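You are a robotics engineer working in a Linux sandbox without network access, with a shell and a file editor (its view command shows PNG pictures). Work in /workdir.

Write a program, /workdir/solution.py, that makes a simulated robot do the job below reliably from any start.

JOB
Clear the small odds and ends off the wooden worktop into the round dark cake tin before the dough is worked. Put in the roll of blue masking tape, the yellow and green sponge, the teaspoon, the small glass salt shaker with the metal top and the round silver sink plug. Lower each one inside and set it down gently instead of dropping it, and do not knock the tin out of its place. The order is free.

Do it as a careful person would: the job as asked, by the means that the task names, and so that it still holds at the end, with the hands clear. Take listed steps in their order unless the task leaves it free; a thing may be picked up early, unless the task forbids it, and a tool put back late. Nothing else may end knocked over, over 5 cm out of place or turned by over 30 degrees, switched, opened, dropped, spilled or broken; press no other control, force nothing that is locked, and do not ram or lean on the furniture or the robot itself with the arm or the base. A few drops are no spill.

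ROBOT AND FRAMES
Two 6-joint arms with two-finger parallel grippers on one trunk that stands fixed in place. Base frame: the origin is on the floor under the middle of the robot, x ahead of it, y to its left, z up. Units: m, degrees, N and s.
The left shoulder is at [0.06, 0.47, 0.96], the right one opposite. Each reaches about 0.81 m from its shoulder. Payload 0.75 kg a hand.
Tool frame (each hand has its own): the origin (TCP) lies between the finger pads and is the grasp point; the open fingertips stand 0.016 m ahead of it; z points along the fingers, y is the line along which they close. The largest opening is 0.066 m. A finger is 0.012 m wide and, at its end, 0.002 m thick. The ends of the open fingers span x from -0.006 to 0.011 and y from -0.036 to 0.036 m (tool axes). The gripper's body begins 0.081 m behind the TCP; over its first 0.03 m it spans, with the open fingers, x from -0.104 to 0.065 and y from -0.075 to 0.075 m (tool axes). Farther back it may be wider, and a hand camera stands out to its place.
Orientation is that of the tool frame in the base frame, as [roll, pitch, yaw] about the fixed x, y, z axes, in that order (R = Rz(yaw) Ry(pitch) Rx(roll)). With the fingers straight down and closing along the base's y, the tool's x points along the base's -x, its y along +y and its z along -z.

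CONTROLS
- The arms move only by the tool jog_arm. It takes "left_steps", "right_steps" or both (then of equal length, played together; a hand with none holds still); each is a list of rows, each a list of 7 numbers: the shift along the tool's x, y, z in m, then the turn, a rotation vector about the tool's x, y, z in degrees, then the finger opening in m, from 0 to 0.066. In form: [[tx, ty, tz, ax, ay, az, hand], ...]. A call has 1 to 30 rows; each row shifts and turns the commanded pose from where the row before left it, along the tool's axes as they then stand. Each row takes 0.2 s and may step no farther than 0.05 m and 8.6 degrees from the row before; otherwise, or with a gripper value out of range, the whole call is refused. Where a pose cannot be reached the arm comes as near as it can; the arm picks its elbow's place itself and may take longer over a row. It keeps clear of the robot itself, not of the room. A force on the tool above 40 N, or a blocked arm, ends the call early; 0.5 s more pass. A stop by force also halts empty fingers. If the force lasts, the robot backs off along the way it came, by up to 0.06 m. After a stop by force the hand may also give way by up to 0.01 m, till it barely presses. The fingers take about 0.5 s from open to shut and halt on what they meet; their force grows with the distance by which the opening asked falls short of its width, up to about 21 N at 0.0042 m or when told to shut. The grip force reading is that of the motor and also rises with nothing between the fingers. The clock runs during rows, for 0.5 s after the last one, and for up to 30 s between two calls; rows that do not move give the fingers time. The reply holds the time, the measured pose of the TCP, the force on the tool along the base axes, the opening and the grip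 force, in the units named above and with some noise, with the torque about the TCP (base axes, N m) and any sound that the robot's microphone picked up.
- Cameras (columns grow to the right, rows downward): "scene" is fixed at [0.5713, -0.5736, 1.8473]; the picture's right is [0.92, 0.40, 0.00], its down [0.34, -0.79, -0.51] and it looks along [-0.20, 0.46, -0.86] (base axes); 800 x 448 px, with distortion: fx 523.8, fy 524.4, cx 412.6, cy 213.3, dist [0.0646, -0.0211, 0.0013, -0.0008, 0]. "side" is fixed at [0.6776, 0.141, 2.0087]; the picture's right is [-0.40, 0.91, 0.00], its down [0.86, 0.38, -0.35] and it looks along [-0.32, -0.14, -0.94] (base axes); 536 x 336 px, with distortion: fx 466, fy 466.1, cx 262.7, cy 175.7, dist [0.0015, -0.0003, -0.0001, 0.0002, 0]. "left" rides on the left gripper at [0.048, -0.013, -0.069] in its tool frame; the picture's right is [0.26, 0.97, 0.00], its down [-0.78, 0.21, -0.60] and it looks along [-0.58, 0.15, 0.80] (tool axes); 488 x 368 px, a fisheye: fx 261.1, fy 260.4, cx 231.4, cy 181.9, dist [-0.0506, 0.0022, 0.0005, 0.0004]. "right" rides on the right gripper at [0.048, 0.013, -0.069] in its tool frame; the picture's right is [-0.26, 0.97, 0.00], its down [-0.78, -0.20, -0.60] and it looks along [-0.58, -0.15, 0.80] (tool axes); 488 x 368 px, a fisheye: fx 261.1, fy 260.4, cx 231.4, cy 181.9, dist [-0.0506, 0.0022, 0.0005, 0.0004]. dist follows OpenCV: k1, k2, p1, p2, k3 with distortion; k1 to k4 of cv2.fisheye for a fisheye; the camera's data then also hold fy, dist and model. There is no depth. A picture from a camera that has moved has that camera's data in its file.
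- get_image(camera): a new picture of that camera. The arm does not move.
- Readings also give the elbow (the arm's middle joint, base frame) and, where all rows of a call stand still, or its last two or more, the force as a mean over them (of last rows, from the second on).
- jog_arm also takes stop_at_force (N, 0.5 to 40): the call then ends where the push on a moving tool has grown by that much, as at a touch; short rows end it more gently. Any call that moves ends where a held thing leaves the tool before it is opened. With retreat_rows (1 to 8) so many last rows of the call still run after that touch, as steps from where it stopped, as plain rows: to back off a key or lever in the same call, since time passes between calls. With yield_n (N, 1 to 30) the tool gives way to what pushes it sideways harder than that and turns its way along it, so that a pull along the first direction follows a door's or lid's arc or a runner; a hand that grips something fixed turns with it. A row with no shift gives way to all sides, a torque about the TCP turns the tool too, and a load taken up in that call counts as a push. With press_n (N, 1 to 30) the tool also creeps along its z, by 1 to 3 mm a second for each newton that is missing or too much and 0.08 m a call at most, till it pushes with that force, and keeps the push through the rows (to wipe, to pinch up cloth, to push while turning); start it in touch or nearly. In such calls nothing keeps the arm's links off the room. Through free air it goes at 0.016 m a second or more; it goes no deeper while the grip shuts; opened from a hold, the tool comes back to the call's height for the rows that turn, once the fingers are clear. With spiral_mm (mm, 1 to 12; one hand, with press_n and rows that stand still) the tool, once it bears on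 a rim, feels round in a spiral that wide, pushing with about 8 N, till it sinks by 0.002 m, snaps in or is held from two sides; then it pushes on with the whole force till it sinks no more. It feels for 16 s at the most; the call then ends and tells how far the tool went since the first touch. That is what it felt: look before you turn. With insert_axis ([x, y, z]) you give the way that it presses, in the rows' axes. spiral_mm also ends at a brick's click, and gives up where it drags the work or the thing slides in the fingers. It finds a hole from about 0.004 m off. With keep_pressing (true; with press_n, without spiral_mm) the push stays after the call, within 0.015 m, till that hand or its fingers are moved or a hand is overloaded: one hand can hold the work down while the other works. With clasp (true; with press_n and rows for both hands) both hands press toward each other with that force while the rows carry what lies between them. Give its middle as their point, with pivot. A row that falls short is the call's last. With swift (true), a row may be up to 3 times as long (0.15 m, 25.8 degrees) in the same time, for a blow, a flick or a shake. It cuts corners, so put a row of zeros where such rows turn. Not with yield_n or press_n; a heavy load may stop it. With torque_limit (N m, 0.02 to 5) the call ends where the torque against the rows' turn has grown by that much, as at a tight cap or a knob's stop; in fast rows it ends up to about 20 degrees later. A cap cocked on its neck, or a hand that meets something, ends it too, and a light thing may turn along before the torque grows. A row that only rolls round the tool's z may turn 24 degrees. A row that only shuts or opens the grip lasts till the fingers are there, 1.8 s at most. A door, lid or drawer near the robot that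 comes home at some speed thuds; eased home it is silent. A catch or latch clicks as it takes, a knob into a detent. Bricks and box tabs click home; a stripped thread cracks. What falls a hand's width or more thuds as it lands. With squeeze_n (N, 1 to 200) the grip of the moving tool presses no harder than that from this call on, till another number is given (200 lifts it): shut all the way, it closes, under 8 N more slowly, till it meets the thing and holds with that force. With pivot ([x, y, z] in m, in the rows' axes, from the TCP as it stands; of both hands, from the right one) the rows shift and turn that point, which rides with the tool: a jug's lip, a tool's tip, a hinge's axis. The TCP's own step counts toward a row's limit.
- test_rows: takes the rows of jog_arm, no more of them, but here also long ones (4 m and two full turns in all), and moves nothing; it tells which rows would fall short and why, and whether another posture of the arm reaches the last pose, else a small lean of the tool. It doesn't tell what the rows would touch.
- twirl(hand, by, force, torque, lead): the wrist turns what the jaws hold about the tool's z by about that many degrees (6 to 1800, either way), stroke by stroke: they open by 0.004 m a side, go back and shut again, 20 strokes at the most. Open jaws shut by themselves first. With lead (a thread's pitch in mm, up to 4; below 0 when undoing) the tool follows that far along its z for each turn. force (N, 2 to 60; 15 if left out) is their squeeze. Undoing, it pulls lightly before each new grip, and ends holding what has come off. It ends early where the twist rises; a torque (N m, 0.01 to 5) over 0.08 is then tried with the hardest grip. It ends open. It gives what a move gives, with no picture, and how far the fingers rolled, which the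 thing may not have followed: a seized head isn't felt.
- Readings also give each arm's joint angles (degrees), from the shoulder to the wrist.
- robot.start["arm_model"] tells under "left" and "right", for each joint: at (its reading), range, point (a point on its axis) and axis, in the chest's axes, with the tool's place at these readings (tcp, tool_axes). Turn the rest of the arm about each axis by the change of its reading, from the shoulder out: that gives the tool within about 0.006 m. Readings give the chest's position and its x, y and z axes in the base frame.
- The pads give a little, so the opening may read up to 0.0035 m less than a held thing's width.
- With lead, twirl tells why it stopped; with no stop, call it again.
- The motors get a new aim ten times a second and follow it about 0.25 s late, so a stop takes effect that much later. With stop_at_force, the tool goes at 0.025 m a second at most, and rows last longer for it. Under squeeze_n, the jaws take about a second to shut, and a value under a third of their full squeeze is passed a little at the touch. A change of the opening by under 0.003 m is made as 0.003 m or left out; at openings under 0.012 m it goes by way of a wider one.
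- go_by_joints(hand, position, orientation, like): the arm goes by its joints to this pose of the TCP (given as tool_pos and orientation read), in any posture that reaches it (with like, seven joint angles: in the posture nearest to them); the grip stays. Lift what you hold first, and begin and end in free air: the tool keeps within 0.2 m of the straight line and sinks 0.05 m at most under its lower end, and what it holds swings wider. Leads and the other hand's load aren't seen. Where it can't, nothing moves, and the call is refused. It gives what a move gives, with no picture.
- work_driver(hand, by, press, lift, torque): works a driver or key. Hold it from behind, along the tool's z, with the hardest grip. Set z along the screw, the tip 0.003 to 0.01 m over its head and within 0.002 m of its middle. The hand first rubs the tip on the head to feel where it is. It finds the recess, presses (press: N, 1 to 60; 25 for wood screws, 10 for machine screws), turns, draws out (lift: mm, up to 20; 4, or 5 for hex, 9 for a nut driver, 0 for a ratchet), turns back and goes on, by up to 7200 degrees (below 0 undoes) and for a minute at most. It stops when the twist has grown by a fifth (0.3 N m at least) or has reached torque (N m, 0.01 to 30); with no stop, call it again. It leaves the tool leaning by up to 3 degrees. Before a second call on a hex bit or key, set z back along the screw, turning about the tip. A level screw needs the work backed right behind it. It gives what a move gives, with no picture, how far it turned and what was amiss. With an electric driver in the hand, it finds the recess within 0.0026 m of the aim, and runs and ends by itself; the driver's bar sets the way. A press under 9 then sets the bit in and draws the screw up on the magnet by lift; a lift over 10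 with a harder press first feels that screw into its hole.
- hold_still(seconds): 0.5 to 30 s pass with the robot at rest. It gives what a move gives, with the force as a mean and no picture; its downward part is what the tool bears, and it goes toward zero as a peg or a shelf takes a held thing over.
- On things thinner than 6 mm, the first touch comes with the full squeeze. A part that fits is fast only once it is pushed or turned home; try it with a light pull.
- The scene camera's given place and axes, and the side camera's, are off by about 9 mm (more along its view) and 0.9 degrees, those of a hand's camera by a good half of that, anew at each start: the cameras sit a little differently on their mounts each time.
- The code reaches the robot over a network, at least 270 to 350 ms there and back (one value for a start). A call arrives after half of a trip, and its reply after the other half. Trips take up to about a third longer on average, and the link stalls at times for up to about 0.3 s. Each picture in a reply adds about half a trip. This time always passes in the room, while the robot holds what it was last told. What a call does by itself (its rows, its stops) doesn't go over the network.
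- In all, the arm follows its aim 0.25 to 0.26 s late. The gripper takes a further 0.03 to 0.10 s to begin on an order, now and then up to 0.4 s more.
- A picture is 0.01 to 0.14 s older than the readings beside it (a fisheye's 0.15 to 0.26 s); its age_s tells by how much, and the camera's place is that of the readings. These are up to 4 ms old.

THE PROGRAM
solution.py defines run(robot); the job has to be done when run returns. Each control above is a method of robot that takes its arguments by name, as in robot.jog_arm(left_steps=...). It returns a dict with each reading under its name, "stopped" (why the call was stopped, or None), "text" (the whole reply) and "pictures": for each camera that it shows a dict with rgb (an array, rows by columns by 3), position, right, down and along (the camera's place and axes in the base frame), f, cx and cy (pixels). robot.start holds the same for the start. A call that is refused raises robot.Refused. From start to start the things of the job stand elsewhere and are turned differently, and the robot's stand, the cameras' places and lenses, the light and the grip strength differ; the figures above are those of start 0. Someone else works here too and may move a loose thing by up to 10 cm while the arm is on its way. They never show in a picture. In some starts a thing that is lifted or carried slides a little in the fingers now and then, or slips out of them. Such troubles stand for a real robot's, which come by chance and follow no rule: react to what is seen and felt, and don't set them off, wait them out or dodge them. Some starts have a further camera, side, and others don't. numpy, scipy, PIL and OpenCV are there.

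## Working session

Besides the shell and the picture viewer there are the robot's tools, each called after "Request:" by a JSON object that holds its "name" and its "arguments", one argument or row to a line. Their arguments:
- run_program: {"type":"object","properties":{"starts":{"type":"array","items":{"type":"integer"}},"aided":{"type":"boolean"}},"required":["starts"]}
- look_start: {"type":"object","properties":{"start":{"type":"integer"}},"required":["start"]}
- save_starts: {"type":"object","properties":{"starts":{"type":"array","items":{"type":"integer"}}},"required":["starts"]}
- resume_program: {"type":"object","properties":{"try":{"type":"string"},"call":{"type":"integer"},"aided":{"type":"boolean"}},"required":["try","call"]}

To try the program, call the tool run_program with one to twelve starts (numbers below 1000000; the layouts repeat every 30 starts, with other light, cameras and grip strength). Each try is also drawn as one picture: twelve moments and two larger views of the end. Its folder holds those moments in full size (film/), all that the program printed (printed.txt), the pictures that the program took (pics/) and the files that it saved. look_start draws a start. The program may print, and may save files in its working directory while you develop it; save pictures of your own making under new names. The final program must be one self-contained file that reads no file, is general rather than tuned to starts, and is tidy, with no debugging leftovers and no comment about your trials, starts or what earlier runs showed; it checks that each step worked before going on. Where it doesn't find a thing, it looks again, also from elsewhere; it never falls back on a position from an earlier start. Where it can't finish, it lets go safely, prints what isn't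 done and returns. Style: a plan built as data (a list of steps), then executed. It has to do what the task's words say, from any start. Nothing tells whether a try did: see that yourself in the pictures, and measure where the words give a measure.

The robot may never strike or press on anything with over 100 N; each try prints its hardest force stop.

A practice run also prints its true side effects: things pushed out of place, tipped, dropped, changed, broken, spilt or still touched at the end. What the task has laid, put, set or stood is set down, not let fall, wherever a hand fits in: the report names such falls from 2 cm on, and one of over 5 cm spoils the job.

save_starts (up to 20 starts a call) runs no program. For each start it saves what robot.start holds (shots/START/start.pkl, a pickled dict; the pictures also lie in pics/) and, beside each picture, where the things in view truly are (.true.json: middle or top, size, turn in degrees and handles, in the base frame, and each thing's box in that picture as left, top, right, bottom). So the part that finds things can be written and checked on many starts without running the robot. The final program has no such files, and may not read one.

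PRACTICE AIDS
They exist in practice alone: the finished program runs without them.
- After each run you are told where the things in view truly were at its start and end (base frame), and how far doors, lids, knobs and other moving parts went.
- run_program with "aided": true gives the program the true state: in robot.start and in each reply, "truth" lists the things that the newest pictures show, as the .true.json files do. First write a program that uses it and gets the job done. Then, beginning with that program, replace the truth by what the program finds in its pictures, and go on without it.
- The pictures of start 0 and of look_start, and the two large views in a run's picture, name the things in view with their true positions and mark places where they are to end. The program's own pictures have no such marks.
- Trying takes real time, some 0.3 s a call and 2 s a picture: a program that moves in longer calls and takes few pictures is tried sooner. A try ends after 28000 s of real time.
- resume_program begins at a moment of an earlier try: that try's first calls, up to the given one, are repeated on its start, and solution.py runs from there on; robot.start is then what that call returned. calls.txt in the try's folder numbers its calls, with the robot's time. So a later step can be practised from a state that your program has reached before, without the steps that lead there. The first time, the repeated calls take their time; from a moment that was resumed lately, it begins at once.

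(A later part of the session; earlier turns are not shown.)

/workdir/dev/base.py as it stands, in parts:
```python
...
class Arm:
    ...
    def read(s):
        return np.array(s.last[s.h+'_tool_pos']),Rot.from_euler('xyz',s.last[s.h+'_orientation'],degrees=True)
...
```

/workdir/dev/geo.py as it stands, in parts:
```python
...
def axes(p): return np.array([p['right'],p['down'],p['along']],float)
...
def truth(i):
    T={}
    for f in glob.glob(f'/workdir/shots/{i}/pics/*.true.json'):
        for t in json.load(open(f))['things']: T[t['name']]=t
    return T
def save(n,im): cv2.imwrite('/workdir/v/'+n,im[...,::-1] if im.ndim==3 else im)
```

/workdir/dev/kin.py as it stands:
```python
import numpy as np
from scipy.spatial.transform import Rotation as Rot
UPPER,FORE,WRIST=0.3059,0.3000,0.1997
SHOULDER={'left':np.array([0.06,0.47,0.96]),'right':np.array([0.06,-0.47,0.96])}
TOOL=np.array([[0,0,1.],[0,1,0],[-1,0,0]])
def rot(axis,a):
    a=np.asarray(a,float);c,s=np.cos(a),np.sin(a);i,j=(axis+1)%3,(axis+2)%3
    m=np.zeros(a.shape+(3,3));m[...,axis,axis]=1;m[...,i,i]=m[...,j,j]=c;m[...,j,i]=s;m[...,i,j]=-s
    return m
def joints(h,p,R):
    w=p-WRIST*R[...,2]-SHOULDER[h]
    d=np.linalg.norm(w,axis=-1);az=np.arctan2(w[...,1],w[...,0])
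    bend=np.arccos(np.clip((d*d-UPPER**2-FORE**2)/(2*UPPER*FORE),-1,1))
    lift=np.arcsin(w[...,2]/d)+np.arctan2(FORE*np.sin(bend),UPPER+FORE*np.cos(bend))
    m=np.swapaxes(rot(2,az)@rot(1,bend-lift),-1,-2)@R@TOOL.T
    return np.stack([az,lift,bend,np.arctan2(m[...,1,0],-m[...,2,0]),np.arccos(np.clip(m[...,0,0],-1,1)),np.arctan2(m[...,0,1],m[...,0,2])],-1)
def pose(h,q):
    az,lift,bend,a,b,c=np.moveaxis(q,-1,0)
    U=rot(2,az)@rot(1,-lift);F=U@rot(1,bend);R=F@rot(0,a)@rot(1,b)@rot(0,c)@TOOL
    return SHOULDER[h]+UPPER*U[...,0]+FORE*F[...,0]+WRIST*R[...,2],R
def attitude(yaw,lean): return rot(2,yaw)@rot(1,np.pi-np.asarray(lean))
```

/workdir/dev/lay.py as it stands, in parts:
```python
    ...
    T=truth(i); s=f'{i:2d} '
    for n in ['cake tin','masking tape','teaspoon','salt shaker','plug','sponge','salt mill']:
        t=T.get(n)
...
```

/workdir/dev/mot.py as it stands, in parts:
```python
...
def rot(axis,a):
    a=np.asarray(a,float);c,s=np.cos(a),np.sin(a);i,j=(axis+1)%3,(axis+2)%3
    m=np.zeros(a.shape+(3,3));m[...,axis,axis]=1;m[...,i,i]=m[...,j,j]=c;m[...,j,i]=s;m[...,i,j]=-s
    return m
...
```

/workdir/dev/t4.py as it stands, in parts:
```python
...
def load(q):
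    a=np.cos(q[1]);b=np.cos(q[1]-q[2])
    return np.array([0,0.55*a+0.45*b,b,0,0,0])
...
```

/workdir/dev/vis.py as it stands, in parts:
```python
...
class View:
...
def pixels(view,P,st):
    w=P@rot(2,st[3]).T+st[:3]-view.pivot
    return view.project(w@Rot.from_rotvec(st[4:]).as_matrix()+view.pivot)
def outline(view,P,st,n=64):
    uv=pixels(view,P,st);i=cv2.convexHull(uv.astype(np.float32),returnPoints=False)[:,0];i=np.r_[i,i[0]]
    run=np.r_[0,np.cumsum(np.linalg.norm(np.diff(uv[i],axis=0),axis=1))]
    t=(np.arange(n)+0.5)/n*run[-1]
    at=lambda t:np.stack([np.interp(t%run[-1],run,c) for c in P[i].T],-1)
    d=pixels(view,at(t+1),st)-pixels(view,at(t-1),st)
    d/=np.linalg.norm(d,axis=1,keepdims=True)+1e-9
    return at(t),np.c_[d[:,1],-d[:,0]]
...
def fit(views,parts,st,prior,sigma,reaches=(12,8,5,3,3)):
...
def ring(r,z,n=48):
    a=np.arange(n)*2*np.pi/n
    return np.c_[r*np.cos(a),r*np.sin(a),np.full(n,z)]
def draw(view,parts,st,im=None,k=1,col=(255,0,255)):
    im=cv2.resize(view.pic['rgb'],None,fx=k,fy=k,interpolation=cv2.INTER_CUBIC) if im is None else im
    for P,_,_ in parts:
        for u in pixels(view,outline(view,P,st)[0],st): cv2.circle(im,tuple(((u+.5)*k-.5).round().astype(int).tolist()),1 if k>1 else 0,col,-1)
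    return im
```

View /workdir/v/a.jpg

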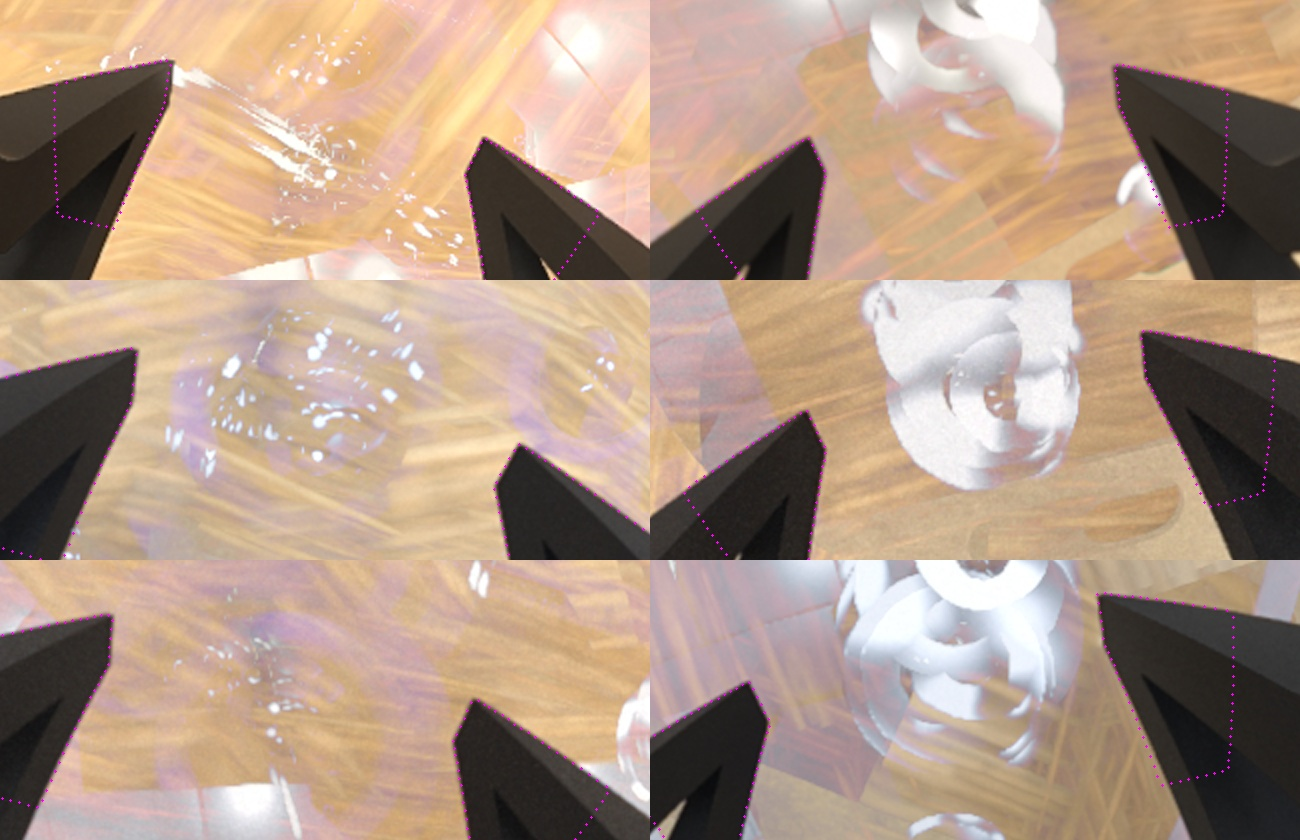

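```bash
cd /workdir; cat >> dev/vis.py <<'E'
def slab(hx,hy,r,z):
    c=ring(r,z,32);return c+np.sign(ring(1,0,32)@rot(2,0.01).T)*[hx-r,hy-r,0]
def finger(sg,gap=0.066):
    g=gap/2
    return np.array([[x,sg*(g+y),z] for xs,t,z in (((-.002,.0078),.0012,.0165),((-.008,.0159),.0102,-.0155)) for x in xs for y in (0,t)])
SH={'masking tape':[(np.vstack([ring(.056,0),ring(.056,.025)]),'blue',1),(ring(.0415,.025),'blue',-1)],
 'sponge':[(np.vstack([slab(.045,.03,.008,.032),slab(.045,.03,.008,.026)]),'green',1)],
 'plug':[(ring(.034,.002),'metal',1)],
 'salt shaker':[(ring(.018,.078),'metal',1)],
 'teaspoon':[(ring(1,.01)*[.023,.0145,1]+[.047,0,0],'metal',1),(np.array([[.024,.0018,.008],[.024,-.0018,.008],[-.068,.0042,.008],[-.068,-.0042,.008],[-.07,0,.008]]),'metal',1)],
 'cake tin':[(np.vstack([ring(.105,.075),ring(.1,0)]),'dark',1)]}
def mount_of(pic,pos,R):
    v=View(pic);v=View(pic,R.T@(v.origin-pos),v.axes@R)
    r=cv2.GaussianBlur(pic['rgb'][...,0].astype(np.float32),(0,0),0.7);v.maps['finger']=np.clip(1.2-r/150,0,1).astype(np.float32)
    parts=[(finger(s),'finger',1) for s in (1,-1)];sig=[.005,.005,.006,1e-6,.01,.01,.01]
    st,q,_=max((fit([v],parts,[x,y,z,0,0,0,0],np.zeros(7),sig,(16,12,8,5,3,3,3)) for x in (-.005,.005) for y in (-.004,.004) for z in (-.006,.006)),key=lambda f:f[1])
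    return v.origin-st[:3],v.axes@Rot.from_rotvec(st[4:]).as_matrix().T,q
def handview(pic,mount,pos,R): return View(pic,pos+R@mount[0],mount[1]@R.T,pos)
E
cat > dev/data.py <<'E'
import sys; sys.path.insert(0,'/workdir/dev')
from geo import *
from vis import *
np.set_printoptions(suppress=True,linewidth=200)
def pics(r): return [e for e in pickle.load(open(f'/workdir/runs/{r}/log.pkl','rb')) if e[0]=='pic']
def triples():
  out=[]
  for r in ['006_start35','007_start44','007_start47','007_start60']:
    A=pics(r)
    for h in ['left','right']:
        P=[e for e in A if e[1]==h]; e=P[0];p=dict(e[3]);p['rgb']=np.max([e[3]['rgb'] for e in P],0)
        M=mount_of(p,*e[4]);P=P[1:]
        for i in range(0,len(P),3):
            G=P[i:i+3];name=G[0][2];t=[t for e in G for t in e[6] if t['name']==name]
            if not t: continue
            t=t[-1]
            if name=='sponge':
                k=np.array(t['corners']);d=k[1]-k[0];d2=k[2]-k[1];d=d if np.hypot(*d[:2])>np.hypot(*d2[:2]) else d2;yaw=np.arctan2(d[1],d[0])
            else: yaw=np.radians(t['yaw'])
            out.append((r,h,name,[handview(e[3],M,*e[4]) for e in G],np.array([*t['centre'][:2],.9,yaw,0,0,0]),G[-1][4]))
  return out
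E
cat > dev/t7.py <<'E'
from data import *
T=triples();pickle.dump(T,open('/workdir/dev/triples.pkl','wb'))
ims=[]
for r,h,name,V,tr,(pos,R) in T:
    parts=SH[name];sig=[.02,.02,.006,.1 if name in('sponge','teaspoon') else 1e-6,.05,.05,.03]
    s0=max((fit(V[:1],parts,tr+[x,y,0,0,0,0,0],tr,sig[:4]+[1e-6]*3) for x in (-.008,0,.008) for y in (-.008,0,.008)),key=lambda f:f[1])[0]
    st,q,_=fit(V,parts,s0,tr,sig,(24,16,12,8,5,3,3,3))
    print(r[4:],h[0],f'{name:13s} lean {np.degrees(np.arccos(-R[2,2])):3.0f} q {q:.2f} b',((st-tr)[:3]*1e3).round(1),'yaw',np.degrees(st[3]-tr[3]).round(1),'d',np.degrees(st[4:]).round(1),'dtool',np.degrees(R.T@st[4:]).round(1))
    if r in('007_start44','006_start35') and len(ims)<20:
        im=draw(V[-1],parts,st,k=2);c=(pixels(V[-1],np.array([[0,0,.02]]),st)[0]*2).astype(int);ims.append(cv2.getRectSubPix(im,(380,380),tuple(c.tolist())))
save('a.jpg',np.vstack([np.hstack(ims[i:i+4]) for i in range(0,12,4)]))
E
cd dev; time python t7.py
```

```text
start35 l masking tape  lean   1 q 0.94 b [ 1.6  0.2 -2.6] yaw -0.0 d [-1.2  0.1 -0.7] dtool [ 1.2 -0.1  0.7]
start35 l masking tape  lean  25 q 0.90 b [ 0.1 -3.6 -0.8] yaw 0.0 d [-1.   1.3 -0. ] dtool [-0.7 -1.5 -0.3]
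start35 l teaspoon      lean   2 q 0.50 b [ 7.  -0.2 -7.4] yaw 4.8 d [-1.  -1.  -0.6] dtool [ 1.4 -0.3  0.6]
start35 l teaspoon      lean  14 q 0.65 b [ 1.4 -4.3 -6.4] yaw 1.8 d [-1.3  1.2 -0.2] dtool [-0.7 -1.6  0. ]
start35 l salt shaker   lean   2 q 0.65 b [  6.4 -13.5 -16.5] yaw -0.0 d [-4.8 -1.4  0.2] dtool [-0.1 -5.  -0.1]
start35 l salt shaker   lean  24 q 0.81 b [ -5.5   3.  -24.9] yaw 0.0 d [ 0.4  1.  -0.2] dtool [-1.  -0.4 -0.2]
start35 l cake tin      lean  25 q 0.65 b [-3.4 -1.3 -4.3] yaw 0.0 d [ 0.2  0.9 -0.7] dtool [-1.  -0.5  0.2]
start35 r plug          lean   1 q 0.98 b [ 0.7  5.9 -3.1] yaw -0.0 d [ 0.2  2.3 -0. ] dtool [-1.9  1.4  0. ]
start35 r plug          lean  32 q 0.99 b [-1.8  2.7 -1.9] yaw 0.0 d [-0.8  2.4 -0.9] dtool [ 1.  -1.8  1.7]
start35 r sponge        lean   2 q 0.83 b [-1.9  4.2  1.9] yaw 0.1 d [ 0.2  2.6 -0.2] dtool [-0.7  2.5  0.2]
start35 r sponge        lean  17 q 0.82 b [1.3 3.3 3.2] yaw 0.2 d [-0.7  1.6  0.2] dtool [ 1.3 -1.2  0.2]
start35 r cake tin      lean  34 q 0.62 b [-2.9  4.6 -0.7] yaw 0.0 d [-1.8  2.  -0.3] dtool [ 0.9 -2.3  0.9]
start44 l masking tape  lean   1 q 0.97 b [ 1.  -0.1 -2.4] yaw 0.0 d [ 1.8 -0.8 -0.1] dtool [-1.9 -0.6  0.1]
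start44 l masking tape  lean  24 q 0.91 b [ 0.3  0.1 -2.3] yaw 0.0 d [ 2.1 -0.7 -0. ] dtool [ 2.  -0.3  0.9]
start44 l teaspoon      lean  28 q 0.75 b [-4.5  0.5 -9.8] yaw 0.2 d [ 1.3 -0.3 -0.3] dtool [ 0.6 -1.   0.7]
start44 l salt shaker   lean   0 q 0.60 b [  7.6   5.6 -21. ] yaw 0.0 d [-0.4 -2.2 -0.3] dtool [ 1.  -2.   0.3]
start44 l salt shaker   lean  26 q 0.94 b [ -6.   -1.3 -23.5] yaw 0.0 d [-1.2 -0.1 -0.1] dtool [-0.5  1.2 -0.1]
start44 r plug          lean   1 q 0.93 b [ 0.7 -1.4 -1.2] yaw 0.0 d [-3.1 -1.6  0. ] dtool [ 2.2 -2.8 -0. ]
start44 r plug          lean  23 q 1.00 b [ 1.9 -2.5 -0.7] yaw -0.0 d [-3.6 -0.8 -0.2] dtool [-2.3 -2.8 -0.8]
start44 r sponge        lean   1 q 0.95 b [-2.  -1.1  3.2] yaw 0.1 d [-1.2 -1.2  0. ] dtool [ 1.4  1.  -0. ]
start44 r sponge        lean  22 q 0.87 b [-0.5 -3.1  1.4] yaw -0.2 d [-2.3 -1.9 -0. ] dtool [-1.1  2.7 -0.5]
start44 r cake tin      lean  32 q 0.65 b [ 0.1 -6.6 -5.6] yaw -0.0 d [-1.9 -2.2  0.6] dtool [-1.6  1.9 -1.7]
start47 l masking tape  lean   1 q 0.95 b [ 0.3 -2.1  0.1] yaw -0.0 d [ 3.8 -1.  -0.6] dtool [-3.4 -1.9  0.6]
start47 l masking tape  lean  21 q 0.93 b [-2.7 -2.5 -1.9] yaw -0.0 d [ 1.9 -1.2  0.9] dtool [ 1.6  1.7 -0.4]
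start47 l teaspoon      lean   1 q 0.32 b [ 1.4  4.2 -7.2] yaw -1.7 d [ 5.4 -1.5  0.1] dtool [-4.8 -3.  -0. ]
start47 l teaspoon      lean  30 q 0.59 b [-4.3  3.2 -8.8] yaw -0.6 d [ 2.1 -1.2 -0.6] dtool [1.5 1.3 1.5]
start47 l salt shaker   lean   2 q 0.67 b [  6.2  -9.4 -14.7] yaw -0.0 d [-0.6 -3.6 -0.2] dtool [-2.7 -2.4  0.1]
start47 l salt shaker   lean  18 q 0.77 b [-10.2  -3.1 -18. ] yaw 0.0 d [-0.   1.3  0. ] dtool [-0.5 -1.2 -0.2]
start47 l cake tin      lean  19 q 0.58 b [-1.3 -1.8  2.4] yaw 0.0 d [ 0.8 -1.3 -0. ] dtool [ 1.3 -0.5  0.5]
start47 r plug          lean   1 q 0.99 b [ 3.9  2.3 -0.9] yaw 0.0 d [ 1.8  1.2 -0.3] dtool [-2.   0.6  0.3]
start47 r plug          lean  24 q 0.99 b [2.  7.6 1.1] yaw -0.0 d [ 2.1  2.3 -0.1] dtool [ 1.7 -2.5  0.9]
start47 r sponge        lean   1 q 0.85 b [-1.   0.2  4.8] yaw 0.1 d [ 2.3  0.9 -0.1] dtool [-2.3  0.9  0.2]
start47 r sponge        lean   1 q 0.91 b [-0.7  0.9  4.2] yaw 0.6 d [2.9 0.7 0.5] dtool [-2.9  0.7 -0.4]
start47 r cake tin      lean   2 q 0.53 b [ 0.9  5.6 -2.5] yaw 0.0 d [ 2.   1.7 -0.4] dtool [-0.1 -2.7  0.4]
start47 r cake tin      lean  31 q 0.57 b [2.2 8.9 1.2] yaw -0.0 d [ 1.6  1.3 -0.1] dtool [ 1.6 -0.7  1.1]
start60 l masking tape  lean   1 q 0.92 b [ 0.2 -0.7 -1.2] yaw 0.0 d [ 4.2 -2.  -3.7] dtool [-4.  -2.3  3.7]
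start60 l masking tape  lean  34 q 0.92 b [-1.5  8.4 -5. ] yaw -0.0 d [ 7.1 -2.   0.2] dtool [5.8 2.7 3.7]
start60 l teaspoon      lean  16 q 0.63 b [ -2.    5.3 -10.7] yaw 5.0 d [ 3.  -2.5 -0.5] dtool [1.9 3.2 1. ]
start60 l salt shaker   lean  15 q 0.87 b [-12.4  -2.7 -21.9] yaw 0.0 d [0.5 1.3 0.3] dtool [ 1.3 -0.7 -0.1]
start60 l salt shaker   lean  14 q 0.85 b [ -9.9   2.3 -22.7] yaw 0.0 d [ 1.8 -2.3 -0.3] dtool [2.2 1.8 0.9]
start60 l cake tin      lean  31 q 0.68 b [-5.7  8.  -6. ] yaw -0.0 d [ 3.4 -1.  -0.9] dtool [ 2.5 -0.2  2.6]
start60 r plug          lean   3 q 0.97 b [-0.6  2.7 -0.2] yaw 0.0 d [-2.3  1.   0.1] dtool [ 1.3  2.2 -0.1]
start60 r plug          lean  26 q 0.99 b [ 1.3 -0.6  0.8] yaw -0.0 d [-2.1 -0.6  0. ] dtool [-0.9 -1.9 -0.5]
start60 r sponge        lean   1 q 0.81 b [-0.1  0.3  4.7] yaw -1.8 d [-2.   1.   0.1] dtool [-1.6  1.6 -0.1]
start60 r sponge        lean  17 q 0.76 b [-2.7  0.7  4.7] yaw -1.3 d [-2.6  1.9  0.4] dtool [-2.9  0.1 -1.3]
start60 r cake tin      lean  32 q 0.63 b [-4.   3.2 -0.8] yaw 0.0 d [-1.4 -0.3  0.2] dtool [-1.1 -0.5 -0.9]
real	0m3.935s
user	0m3.860s
sys	0m0.255s
```

View /workdir/v/a.jpg

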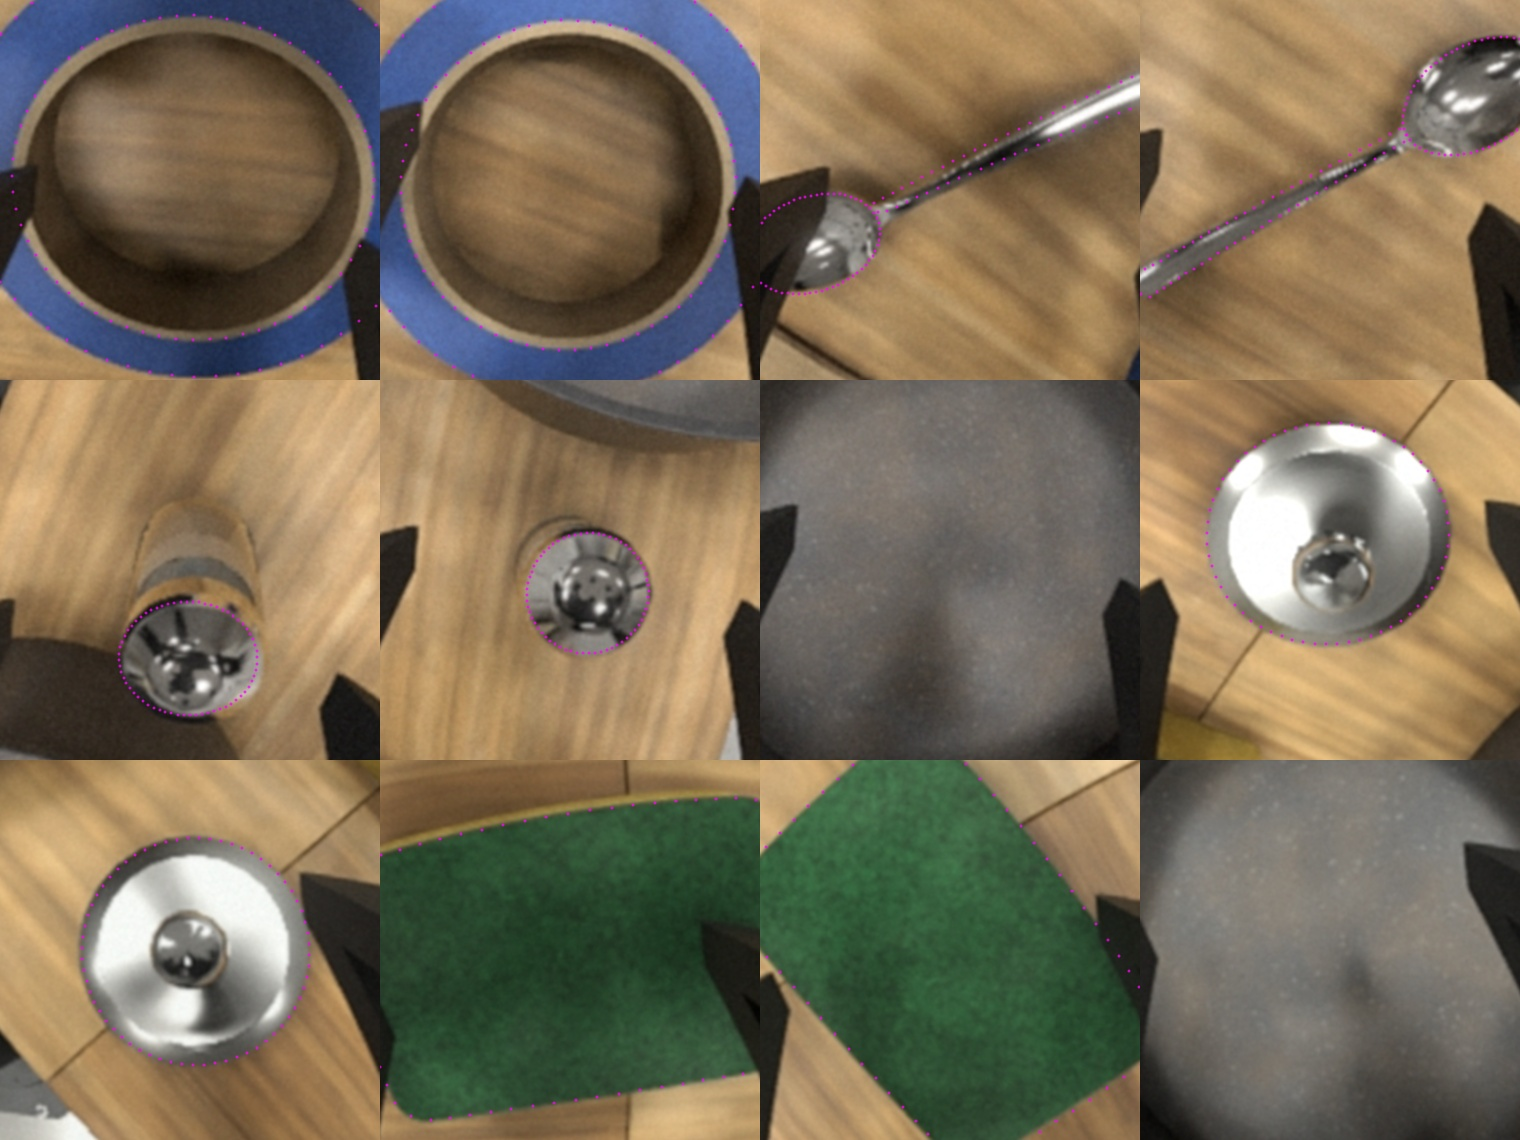

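```bash
cd /workdir/dev; python - <<'E'
s=open('vis.py').read()
s=s.replace("""def outline(view,P,st,n=64):
    uv=pixels(view,P,st);i=cv2.convexHull(uv.astype(np.float32),returnPoints=False)[:,0];i=np.r_[i,i[0]]""","""def outline(view,P,st,n=64):
    uv=pixels(view,P,st)
    i=np.arange(len(P))[::-1] if (P[0]==P[-1]).all() else cv2.convexHull(uv.astype(np.float32),returnPoints=False)[:,0]
    i=np.r_[i,i[0]]""")
open('vis.py','w').write(s)
E
cat > t8.py <<'E'
from data import *
from scipy.optimize import minimize
T=pickle.load(open('triples.pkl','rb'))
XS=np.array([.070,.066,.057,.045,.034,.027,.022,.012,-.01,-.04,-.062,-.068,-.070])
def spoon(m):
    w=np.r_[0,m[:11],0];z=np.interp(-XS,[-.07,-.045,-.024,-.005,.02,.045,.07],m[11:])
    h=np.c_[XS,w,z];return [(np.vstack([h,h[-2::-1]*[1,-1,1]]),'metal',1)]
MOD={'masking tape':(lambda m:[(np.vstack([ring(m[0],0),ring(m[0],.025)]),'blue',1),(ring(m[1],.025),'blue',-1)],[.056,.0415]),
'sponge':(lambda m:[(np.vstack([slab(m[0],m[1],m[2],m[3]),slab(m[0],m[1],m[2],m[3]-.006)]),'green',1)],[.046,.031,.008,.033]),
'plug':(lambda m:[(ring(m[0],m[1]),'metal',1)],[.034,.002]),
'salt shaker':(lambda m:[(ring(m[0],m[1]),'metal',1)],[.015,.076]),
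'cake tin':(lambda m:[(np.vstack([ring(m[0],.075),ring(m[1],0)]),'dark',1)],[.104,.099]),
'teaspoon':(spoon,[.007,.012,.0145,.012,.006,.002,.0016,.0024,.0036,.004,.003, .009,.007,.006,.009,.008,.005,.003])}
for name in sys.argv[1:]:
    f,m=MOD[name];m=np.array(m);m0=m.copy();G=[t for t in T if t[2]==name]
    sig=np.array([.004,.004,.002,.02 if name in('sponge','teaspoon') else 1e-6,.04,.04,.02]);S=[]
    for r,h,_,V,tr,_ in G:
        s0=max((fit(V[:1],f(m),tr+[x,y,0,0,0,0,0],tr,[.02,.02,.003,sig[3]]+[1e-6]*3) for x in (-.008,0,.008) for y in (-.008,0,.008)),key=lambda f:f[1])[0]
        S.append(fit(V,f(m),s0,tr,sig,(24,16,12,8,5,3,3,3))[0])
    for it in range(6):
        rows=[];rhs=[];qs=[]
        for i,(r,h,_,V,tr,_) in enumerate(G):
            parts=f(m);S[i],q,(found,res,strong)=fit(V,parts,S[i],tr,sig,(5,3,3));qs.append(q);s=S[i];Jm=[];Js=[]
            for j,(v,Q,n,goal,_,_) in enumerate(found):
                k=j%len(parts);W=parts[k][0];d=np.linalg.norm(Q[:,None]-W,axis=2);idx=np.argsort(d,1)[:,:2];ww=1/(np.take_along_axis(d,idx,1)+1e-6);ww/=ww.sum(1,keepdims=True)
                g=lambda m_,s_:(pixels(v,Q+((f(m_)[k][0]-W)[idx]*ww[...,None]).sum(1),s_)*n).sum(1);g0=g(m,s)
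                Jm.append(np.stack([(g(m+1e-4*d,s)-g0)/1e-4 for d in np.eye(len(m))],1));Js.append(np.stack([(g(m,s+1e-4*d)-g0)/1e-4 for d in np.eye(7)],1))
            w=np.sqrt(strong/(1+(res/1.5)**2)**2)/2
            Jm=np.vstack([np.vstack(Jm)*w[:,None],np.zeros((7,len(m)))]);Js=np.vstack([np.vstack(Js)*w[:,None],np.diag(1/sig)]);rr=np.r_[res*w,(s-tr)/sig]
            Pj=np.eye(len(rr))-Js@np.linalg.pinv(Js);rows.append(Pj@Jm);rhs.append(Pj@rr)
        m=m+np.linalg.lstsq(np.vstack(rows+[np.eye(len(m))/.004]),-np.concatenate(rhs+[(m-m0)/.004]),rcond=None)[0]
    print(name,(m*1e3).round(1),np.round(qs,2))
    for g,s in zip(G,S): print('   ',g[0][4:],((s-g[4])[:3]*1e3).round(1),np.degrees(s-g[4])[3:].round(1))
E
time python t8.py 'masking tape' sponge plug 'salt shaker' 'cake tin' teaspoon
```

```text
masking tape [55.3 41.5] [0.95 0.91 0.96 0.91 0.94 0.9  0.86 0.92]
    start35 [ 1.2 -0.  -1.4] [-0.  -1.4  0.1 -0.6]
    start35 [ 0.1 -3.2  0.1] [-0.  -0.8  1.5 -0.1]
    start44 [ 0.8 -0.1 -1.3] [ 0.   1.9 -1.  -0.3]
    start44 [ 0.6  0.3 -1.2] [-0.   2.2 -0.8 -0. ]
    start47 [ 0.3 -2.4  0.8] [-0.   3.7 -1.1 -0.2]
    start47 [-2.6 -2.4 -1.2] [ 0.   1.8 -1.2  0.1]
    start60 [ 0.2 -1.  -0.3] [ 0.   4.1 -2.1 -1.9]
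    start60 [-1.2  8.1 -4.2] [-0.   6.9 -2.2 -0.1]
sponge [46.6 31.7  8.  29.9] [0.9  0.96 1.   0.93 0.96 0.97 0.98 0.97]
    start35 [ 0.4  3.7 -1.2] [ 0.2 -0.2  2.2 -0.1]
    start35 [-0.5  3.  -0.5] [-0.  -0.6  2.3  0.1]
    start44 [-0.4  0.6  0.3] [ 0.  -1.2 -1.8 -0.2]
    start44 [-1.1 -3.6 -3.3] [-0.2 -2.7 -1.8  0.1]
    start47 [ 1.3 -0.6  0.7] [ 0.1  2.   0.6 -0.1]
    start47 [ 1.8 -0.1  0.7] [0.3 2.4 0.2 0.3]
    start60 [-0.1  1.7  1.4] [-0.9 -2.2  0.5  1. ]
    start60 [-2.3  2.3  1. ] [-0.6 -2.2  1.   1.1]
plug [33.2  4.9] [0.97 0.99 0.93 0.99 0.99 0.99 0.96 1.  ]
    start35 [-0.7  4.6 -2.2] [-0.  -0.1  2.6 -0.1]
    start35 [-1.5  2.3 -0.7] [ 0.  -1.   2.4 -0.6]
    start44 [-0.7 -0.1 -0.3] [ 0.  -3.  -1.4 -0. ]
    start44 [ 2.5 -1.8  0.5] [-0.  -3.4 -1.  -0.1]
    start47 [ 2.3  1.8 -0.1] [ 0.   1.7  1.5 -0.1]
    start47 [2.2 6.8 2. ] [-0.   1.9  2.4 -0.2]
    start60 [-1.8  2.5 -0.1] [ 0.  -2.4  1.3  0. ]
    start60 [ 1.8 -0.4  1.6] [-0.  -2.  -0.7  0. ]
salt shaker [15.4 75.8] [0.75 0.92 0.68 0.96 0.7  0.98 0.92 0.94]
    start35 [ 0.2 -1.8  1.1] [-0.  -0.2  1.4  0. ]
    start35 [-1.1 -0.  -1.3] [-0.   0.2 -0.  -0.2]
    start44 [-0.7  2.1 -1.1] [-0.   0.4 -0.5 -0.1]
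    start44 [-0.1  0.5  0.6] [ 0.   0.4 -2.5 -0. ]
    start47 [-0.2 -2.9  0.7] [ 0.   1.6 -2.2 -0. ]
    start47 [-2.7 -0.7  1.7] [ 0.   1.4 -1.2  0.2]
    start60 [-4.8  1.3 -0.4] [ 0.   1.1 -2.   0.2]
    start60 [-2.5  2.6 -1.1] [ 0.   2.8 -3.9 -0.2]
cake tin [103.9  99. ] [0.64 0.61 0.62 0.61 0.51 0.49 0.57 0.63]
    start35 [-2.8 -1.3 -2.9] [ 0.   0.3  0.7 -0.3]
    start35 [-1.1  3.9  0.5] [ 0.  -2.1  1.2 -0.2]
    start44 [-0.5 -3.9 -4.4] [-0.  -0.6 -2.   0.3]
    start47 [-0.5 -1.4  3.3] [ 0.   0.9 -1.5 -0.2]
    start47 [ 1.2  2.5 -1.7] [ 0.   1.   1.8 -0.2]
    start47 [1.4 3.  2.3] [ 0.  -0.8  1.7 -0. ]
    start60 [-3.1  0.9 -5.1] [ 0.   0.4 -2.  -0.3]
    start60 [-2.5  2.6  0.1] [-0.  -1.6 -0.9  0.1]
teaspoon [ 6.8 11.  14.  11.5  5.3  1.8  1.3  2.3  3.4  4.2  3.4  8.2  6.7 11.1 12.3  5.6  1.5  0.5] [0.84 0.86 0.86 0.47 0.74 0.79]
    start35 [ 0.7 -0.  -0.4] [ 1.8 -0.5  0.9 -1.8]
    start35 [ 0.5 -2.3  0.4] [ 1.4 -1.   1.4 -1.3]
    start44 [-0.2  0.5  0.7] [ 0.3  1.2 -1.  -0.3]
    start47 [-1.9  0.5 -0.2] [-0.3  3.6 -1.2  0.3]
    start47 [-3.7  2.3  0. ] [-0.   1.8 -1.4 -0.4]
    start60 [-4.4  1.9 -0.8] [ 2.3  1.6 -0.9 -2.4]
real	0m5.996s
user	0m7.208s
sys	0m0.224s
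```

```bash
cd /workdir/dev; cat > plan.py <<'E'
import numpy as np
from kin import *
TABLE=0.9;FLOOR=0.004;RIM=0.075
def patch(a,b,c,step=0.011):
    a,b,c=map(np.array,(a,b,c))
    u,v=(np.linspace(0,1,int(np.linalg.norm(e-a)/step)+2) for e in (b,c))
    return (a+u[:,None,None]*(b-a)+v[:,None]*(c-a)).reshape(-1,3)
def circle(r,z,n=48):
    a=np.arange(n)*2*np.pi/n
    return np.c_[r*np.cos(a),r*np.sin(a),np.full(n,z)]
BODY=np.vstack([patch((-.022,-.075,-.076),(.026,-.075,-.076),(-.022,.075,-.076)),
  patch((-.022,-.075,-.11),(.026,-.075,-.11),(-.022,.075,-.11),.03),
  patch((-.04,-.04,-.085),(.04,-.04,-.085),(-.04,.04,-.085),.02),
  patch((.04,-.028,-.07),(.065,-.028,-.081),(.04,.028,-.07)),
  patch((-.04,-.025,-.1),(-.095,-.025,-.092),(-.04,.025,-.1)),
  patch((-.105,-.025,-.1),(-.115,-.025,-.14),(-.105,.025,-.1),.02),
  *(circle(.045,z,10) for z in (-.12,-.16,-.2,-.24))])
def fingers(gap):
    d=np.linspace(0,.08,9)
    return np.array([[.003+x*(.005+.25*k),s*(gap/2+t*(.002+.33*k)),.016-k] for k in d for x in (-1,0,1) for t in (0,1) for s in (-1,1) if x or t])
def gap_to(P,obstacles):
    best=np.full(P.shape[:-1],1.0)
    for x,y,mid,half,top in obstacles:
        dr=abs(np.hypot(P[...,0]-x,P[...,1]-y)-mid)-half;dz=P[...,2]-top
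        best=np.minimum(best,np.hypot(np.maximum(dr,0),np.maximum(dz,0))+np.minimum(np.maximum(dr,dz),0))
    return best.min(-1)
SOLID={'cake tin':(.101,.003,.075),'masking tape':(.047,.009,.025),'salt shaker':(0,.021,.088),'plug':(0,.034,.02),'sponge':(0,.045,.032),'salt mill':(0,.028,.18),'teaspoon':(0,.015,.012)}
def solid(n,p): m,h,t=SOLID[n];return (p[0],p[1],m,h,p[2]+t)
GRIP={'teaspoon':([(-.008,0,.0105)],.007,.028,False),'plug':([(0,0,.021)],.006,.04,True),'salt shaker':([(0,0,.066)],.014,.056,True),
 'masking tape':([(0,.047,.016),(0,-.047,.016)],.007,.04,True),'sponge':([(x,0,.02) for x in (-.015,0,.015)],.010,.066,False)}
def strain(q):
    d=np.degrees(q)
    return np.min([(d[...,2]-30)/2,122-d[...,4],d[...,4]-15,(170-abs(d[...,5]))/1,(120-abs(d[...,3]))/2],0)
LEANS=np.radians(np.arange(-40,41,5))
def options(h,name,at,yaws,obstacles):
    """clearance[hold, lean, yaw]"""
    holds,depth,gap,_=GRIP[name];holds=np.array(holds)
    R=attitude(np.asarray(yaws)[None,:],LEANS[:,None])
    p=at[:3]+np.einsum('yij,hj->hyi',rot(2,yaws),holds)[:,None]-R@[.003,0,.016-depth]
    R=np.broadcast_to(R,p.shape+(3,))
    room=np.minimum(strain(joints(h,p,R)),strain(joints(h,p+[0,0,.06],R))+1)
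    score=np.full(room.shape,-1.0);ok=room>0
    cloud=np.vstack([fingers(gap),BODY]);P=p[ok][:,None]+cloud@np.swapaxes(R[ok],1,2)
    if ok.any(): score[ok]=np.minimum(gap_to(P,obstacles),P[:,-len(BODY):,2].min(1)-TABLE-.005)
    return score
E
cat > t9.py <<'E'
from data import *
from plan import *
import time
def world(i):
    T=truth(i);W={}
    for n,t in T.items():
        if n not in SOLID: continue
        if n=='sponge':
            k=np.array(t['corners']);d=k[1]-k[0];d2=k[2]-k[1];d=d if np.hypot(*d[:2])>np.hypot(*d2[:2]) else d2;yaw=np.arctan2(d[1],d[0])
        else: yaw=np.radians(t['yaw'])
        W[n]=np.array([*t['centre'][:2],.9,yaw])
    MILL={1:(.45,-.53),2:(.4,-.53),3:(.45,-.58),6:(.45,-.53),10:(.45,-.58),11:(.45,-.58),23:(.45,-.53),26:(.45,-.58),20:(.45,-.58),18:(.45,-.58),17:(.4,-.53)}
    if 'salt mill' not in W and i in MILL: W['salt mill']=np.array([*MILL[i],.9,0])
    return W
SPOT={'plug':(.05,.022,.004),'sponge':(-.022,0,.004),'teaspoon':(-.022,0,.036),'masking tape':(-.027,0,.041),'salt shaker':(.048,-.046,.004)}
ARM={'plug':'right','sponge':'right'}
ALL=np.radians(np.arange(0,360,10))
if __name__=='__main__':
  for i in range(30):
    W=world(i);t0=time.time();picks={};left=dict(W);obs={}
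    for n in SPOT:
        del left[n];obs[n]=[solid(k,v) for k,v in left.items()]
        picks[n]=options(ARM.get(n,'left'),n,W[n],ALL if GRIP[n][3] else W[n][3]+np.array([0,np.pi]),obs[n])
    res=[]
    for m in (1,-1):
      for phi in np.radians(np.arange(0,360,20)):
        sc=[];info=[]
        for n,s in SPOT.items():
            at=W['cake tin'][:3]+rot(2,phi)@(np.array(s)*[1,m,1])
            yaws=ALL[::2] if GRIP[n][3] else phi+np.pi/2+(np.array([0,np.pi]) if n=='sponge' else np.radians([0,-15,15,-30,30,180,165,195,150,210]))
            pl=options(ARM.get(n,'left'),n,at,yaws,[o for o in obs[n] if o[4]>.95]).max(2);pk=picks[n].max(2)
            c=np.minimum(np.minimum(pl,pk),.025)-abs(LEANS)*1e-3;k=np.unravel_index(c.argmax(),c.shape);sc.append(c[k]);info.append(f'{n[-4:]} {np.degrees(LEANS[k[1]]):3.0f} {pk[k]*1e3:4.0f}/{pl[k]*1e3:4.0f}')
            if c[k]<-.5: break
        res.append((min(sc)+.1*np.mean(sc),m,round(np.degrees(phi)),info))
    b=max(res);print(f'{i:2d} {b[0]*1e3:5.1f} {b[1]:2d} {b[2]:3d}',' | '.join(b[3]),sum(r[0]>.008 for r in res),round(time.time()-t0,1))
E
time python t9.py
```

```text
 0  -2.0 -1   0 plug  35   55/   7 | onge -35   39/  -1 | poon  30   -2/  19 | tape -25   61/  24 | aker -40   70/   1 0 0.2
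 1  13.0  1 340 plug  25   72/  27 | onge -10   37/  17 | poon  15   67/  28 | tape  25   66/  24 | aker  40   85/  12 13 0.4
 2  11.8  1 180 plug  20   74/  28 | onge   0   53/  17 | poon  25   19/  27 | tape -25   61/  34 | aker  10  100/  10 7 0.5
 3   6.1 -1  60 plug  20   55/  28 | onge   0   84/  17 | poon -40   20/   8 | tape -35   38/  26 | aker -25  105/   5 0 0.4
 4  11.6 -1  80 plug  30   64/  23 | onge -20   74/  10 | poon  25   58/  27 | tape -25   61/  35 | aker  10  125/  10 2 0.3
 5  13.6  1   0 plug  35   55/  20 | onge -15   82/  14 | poon -10   44/  40 | tape  15   78/  30 | aker -35   37/  12 15 0.4
 6  11.8  1 180 plug -15   62/  24 | onge -10   74/  17 | poon  30   52/  18 | tape  30   58/  29 | aker -10   57/  10 6 0.4
 7  14.5  1   0 plug  30   64/  23 | onge -15   84/  14 | poon   5   53/  36 | tape   5   86/  26 | aker -30   88/  13 22 0.5
 8   8.0  1 180 plug  20   79/  28 | onge   0   90/  17 | poon  35   44/  10 | tape -35   38/  26 | aker -20   78/   7 0 0.5
 9  13.7  1  20 plug  30   64/  23 | onge -15   60/  14 | poon  10   26/  36 | tape  -5   93/  26 | aker -35   82/  12 15 0.4
10   3.8 -1  60 plug  20   79/  28 | onge   0   43/  17 | poon  40    4/   3 | tape -40   25/  21 | aker  25  110/   4 0 0.3
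11   9.8  1 180 plug  20   77/  28 | onge  -5   12/  10 | poon  30   14/  18 | tape -30   49/  30 | aker  15  121/   8 4 0.4
12  10.0  1 180 plug  20   79/  28 | onge   0   85/  17 | poon  30   32/  18 | tape -30   49/  30 | aker -15  126/   8 4 0.4
13  11.7  1 180 plug  20   42/  28 | onge   0   54/  17 | poon  25   11/  27 | tape -25   61/  34 | aker  10  125/  10 7 0.4
14 -1019.2  1   0 plug  20   50/  28 | onge   0   44/  17 | poon  40   -8/   6 | tape  40   40/   7 | aker   0   94/-1000 0 0.3
15  13.0  1 340 plug  20   67/  28 | onge   0   91/  17 | poon  15   38/  28 | tape -20   72/  27 | aker  40   85/  12 17 0.4
16  13.8  1   0 plug  20   79/  28 | onge   0   91/  17 | poon  10   70/  36 | tape  15   78/  30 | aker -35   71/  12 29 0.5
17  13.8  1 320 plug  20   79/  28 | onge   0   49/  17 | poon -15   49/  37 | tape -25   61/  24 | aker -35   82/  12 22 0.6
18  -0.3  1 220 plug  20   66/  28 | onge   0   63/  17 | poon  40   13/   6 | tape -40   25/  12 | aker -40   70/  -1 0 0.4
19  11.9  1 180 plug  20   76/  28 | onge   0   91/  17 | poon  25   61/  27 | tape -25   61/  34 | aker -10   91/  10 6 0.4
20 -1031.9  1 340 plug  20   79/  28 | onge   0   48/  17 | poon   0 -1000/-1000 0 0.4
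21  11.7 -1  80 plug  25   66/  27 | onge -10   91/  17 | poon -30   44/  16 | tape  30   58/  29 | aker  10  125/  10 4 0.3
22   0.5  1 220 plug  20   79/  28 | onge   0   36/  17 | poon  40   35/   6 | tape  40   40/  12 | aker -35   49/  -0 0 0.4
23   9.9 -1  60 plug  25   64/  27 | onge  15   32/  14 | poon  30   52/  18 | tape  30   58/  29 | aker -15   71/   8 4 0.3
24  11.6  1 180 plug  10   88/  20 | onge -15   84/  14 | poon  30   20/  18 | tape -30   49/  30 | aker -10  133/  10 5 0.3
25  13.0  1   0 plug  30   64/  23 | onge -10   91/  17 | poon -15   53/  38 | tape  20   73/  27 | aker  40   85/  12 14 0.3
26  -0.9  1 220 plug  20   56/  28 | onge   0   16/  13 | poon  40   -1/   6 | tape -40   25/  12 | aker -40   70/  -1 0 0.4
27   0.8 -1 340 plug  40   46/   1 | onge -25    5/   2 | poon -25   43/  29 | tape -25   61/  17 | aker -40   70/   1 0 0.2
28   8.0 -1 100 plug  35   55/  20 | onge -20   39/   7 | poon   5   35/  45 | tape   0   90/  42 | aker  15  113/  13 0 0.5
29   7.9  1 320 plug  30   64/  13 | onge -20   74/   7 | poon   0   43/  45 | tape   0   90/  28 | aker  20  116/  14 0 0.5
real	0m12.025s
user	0m11.919s
sys	0m0.224s
```

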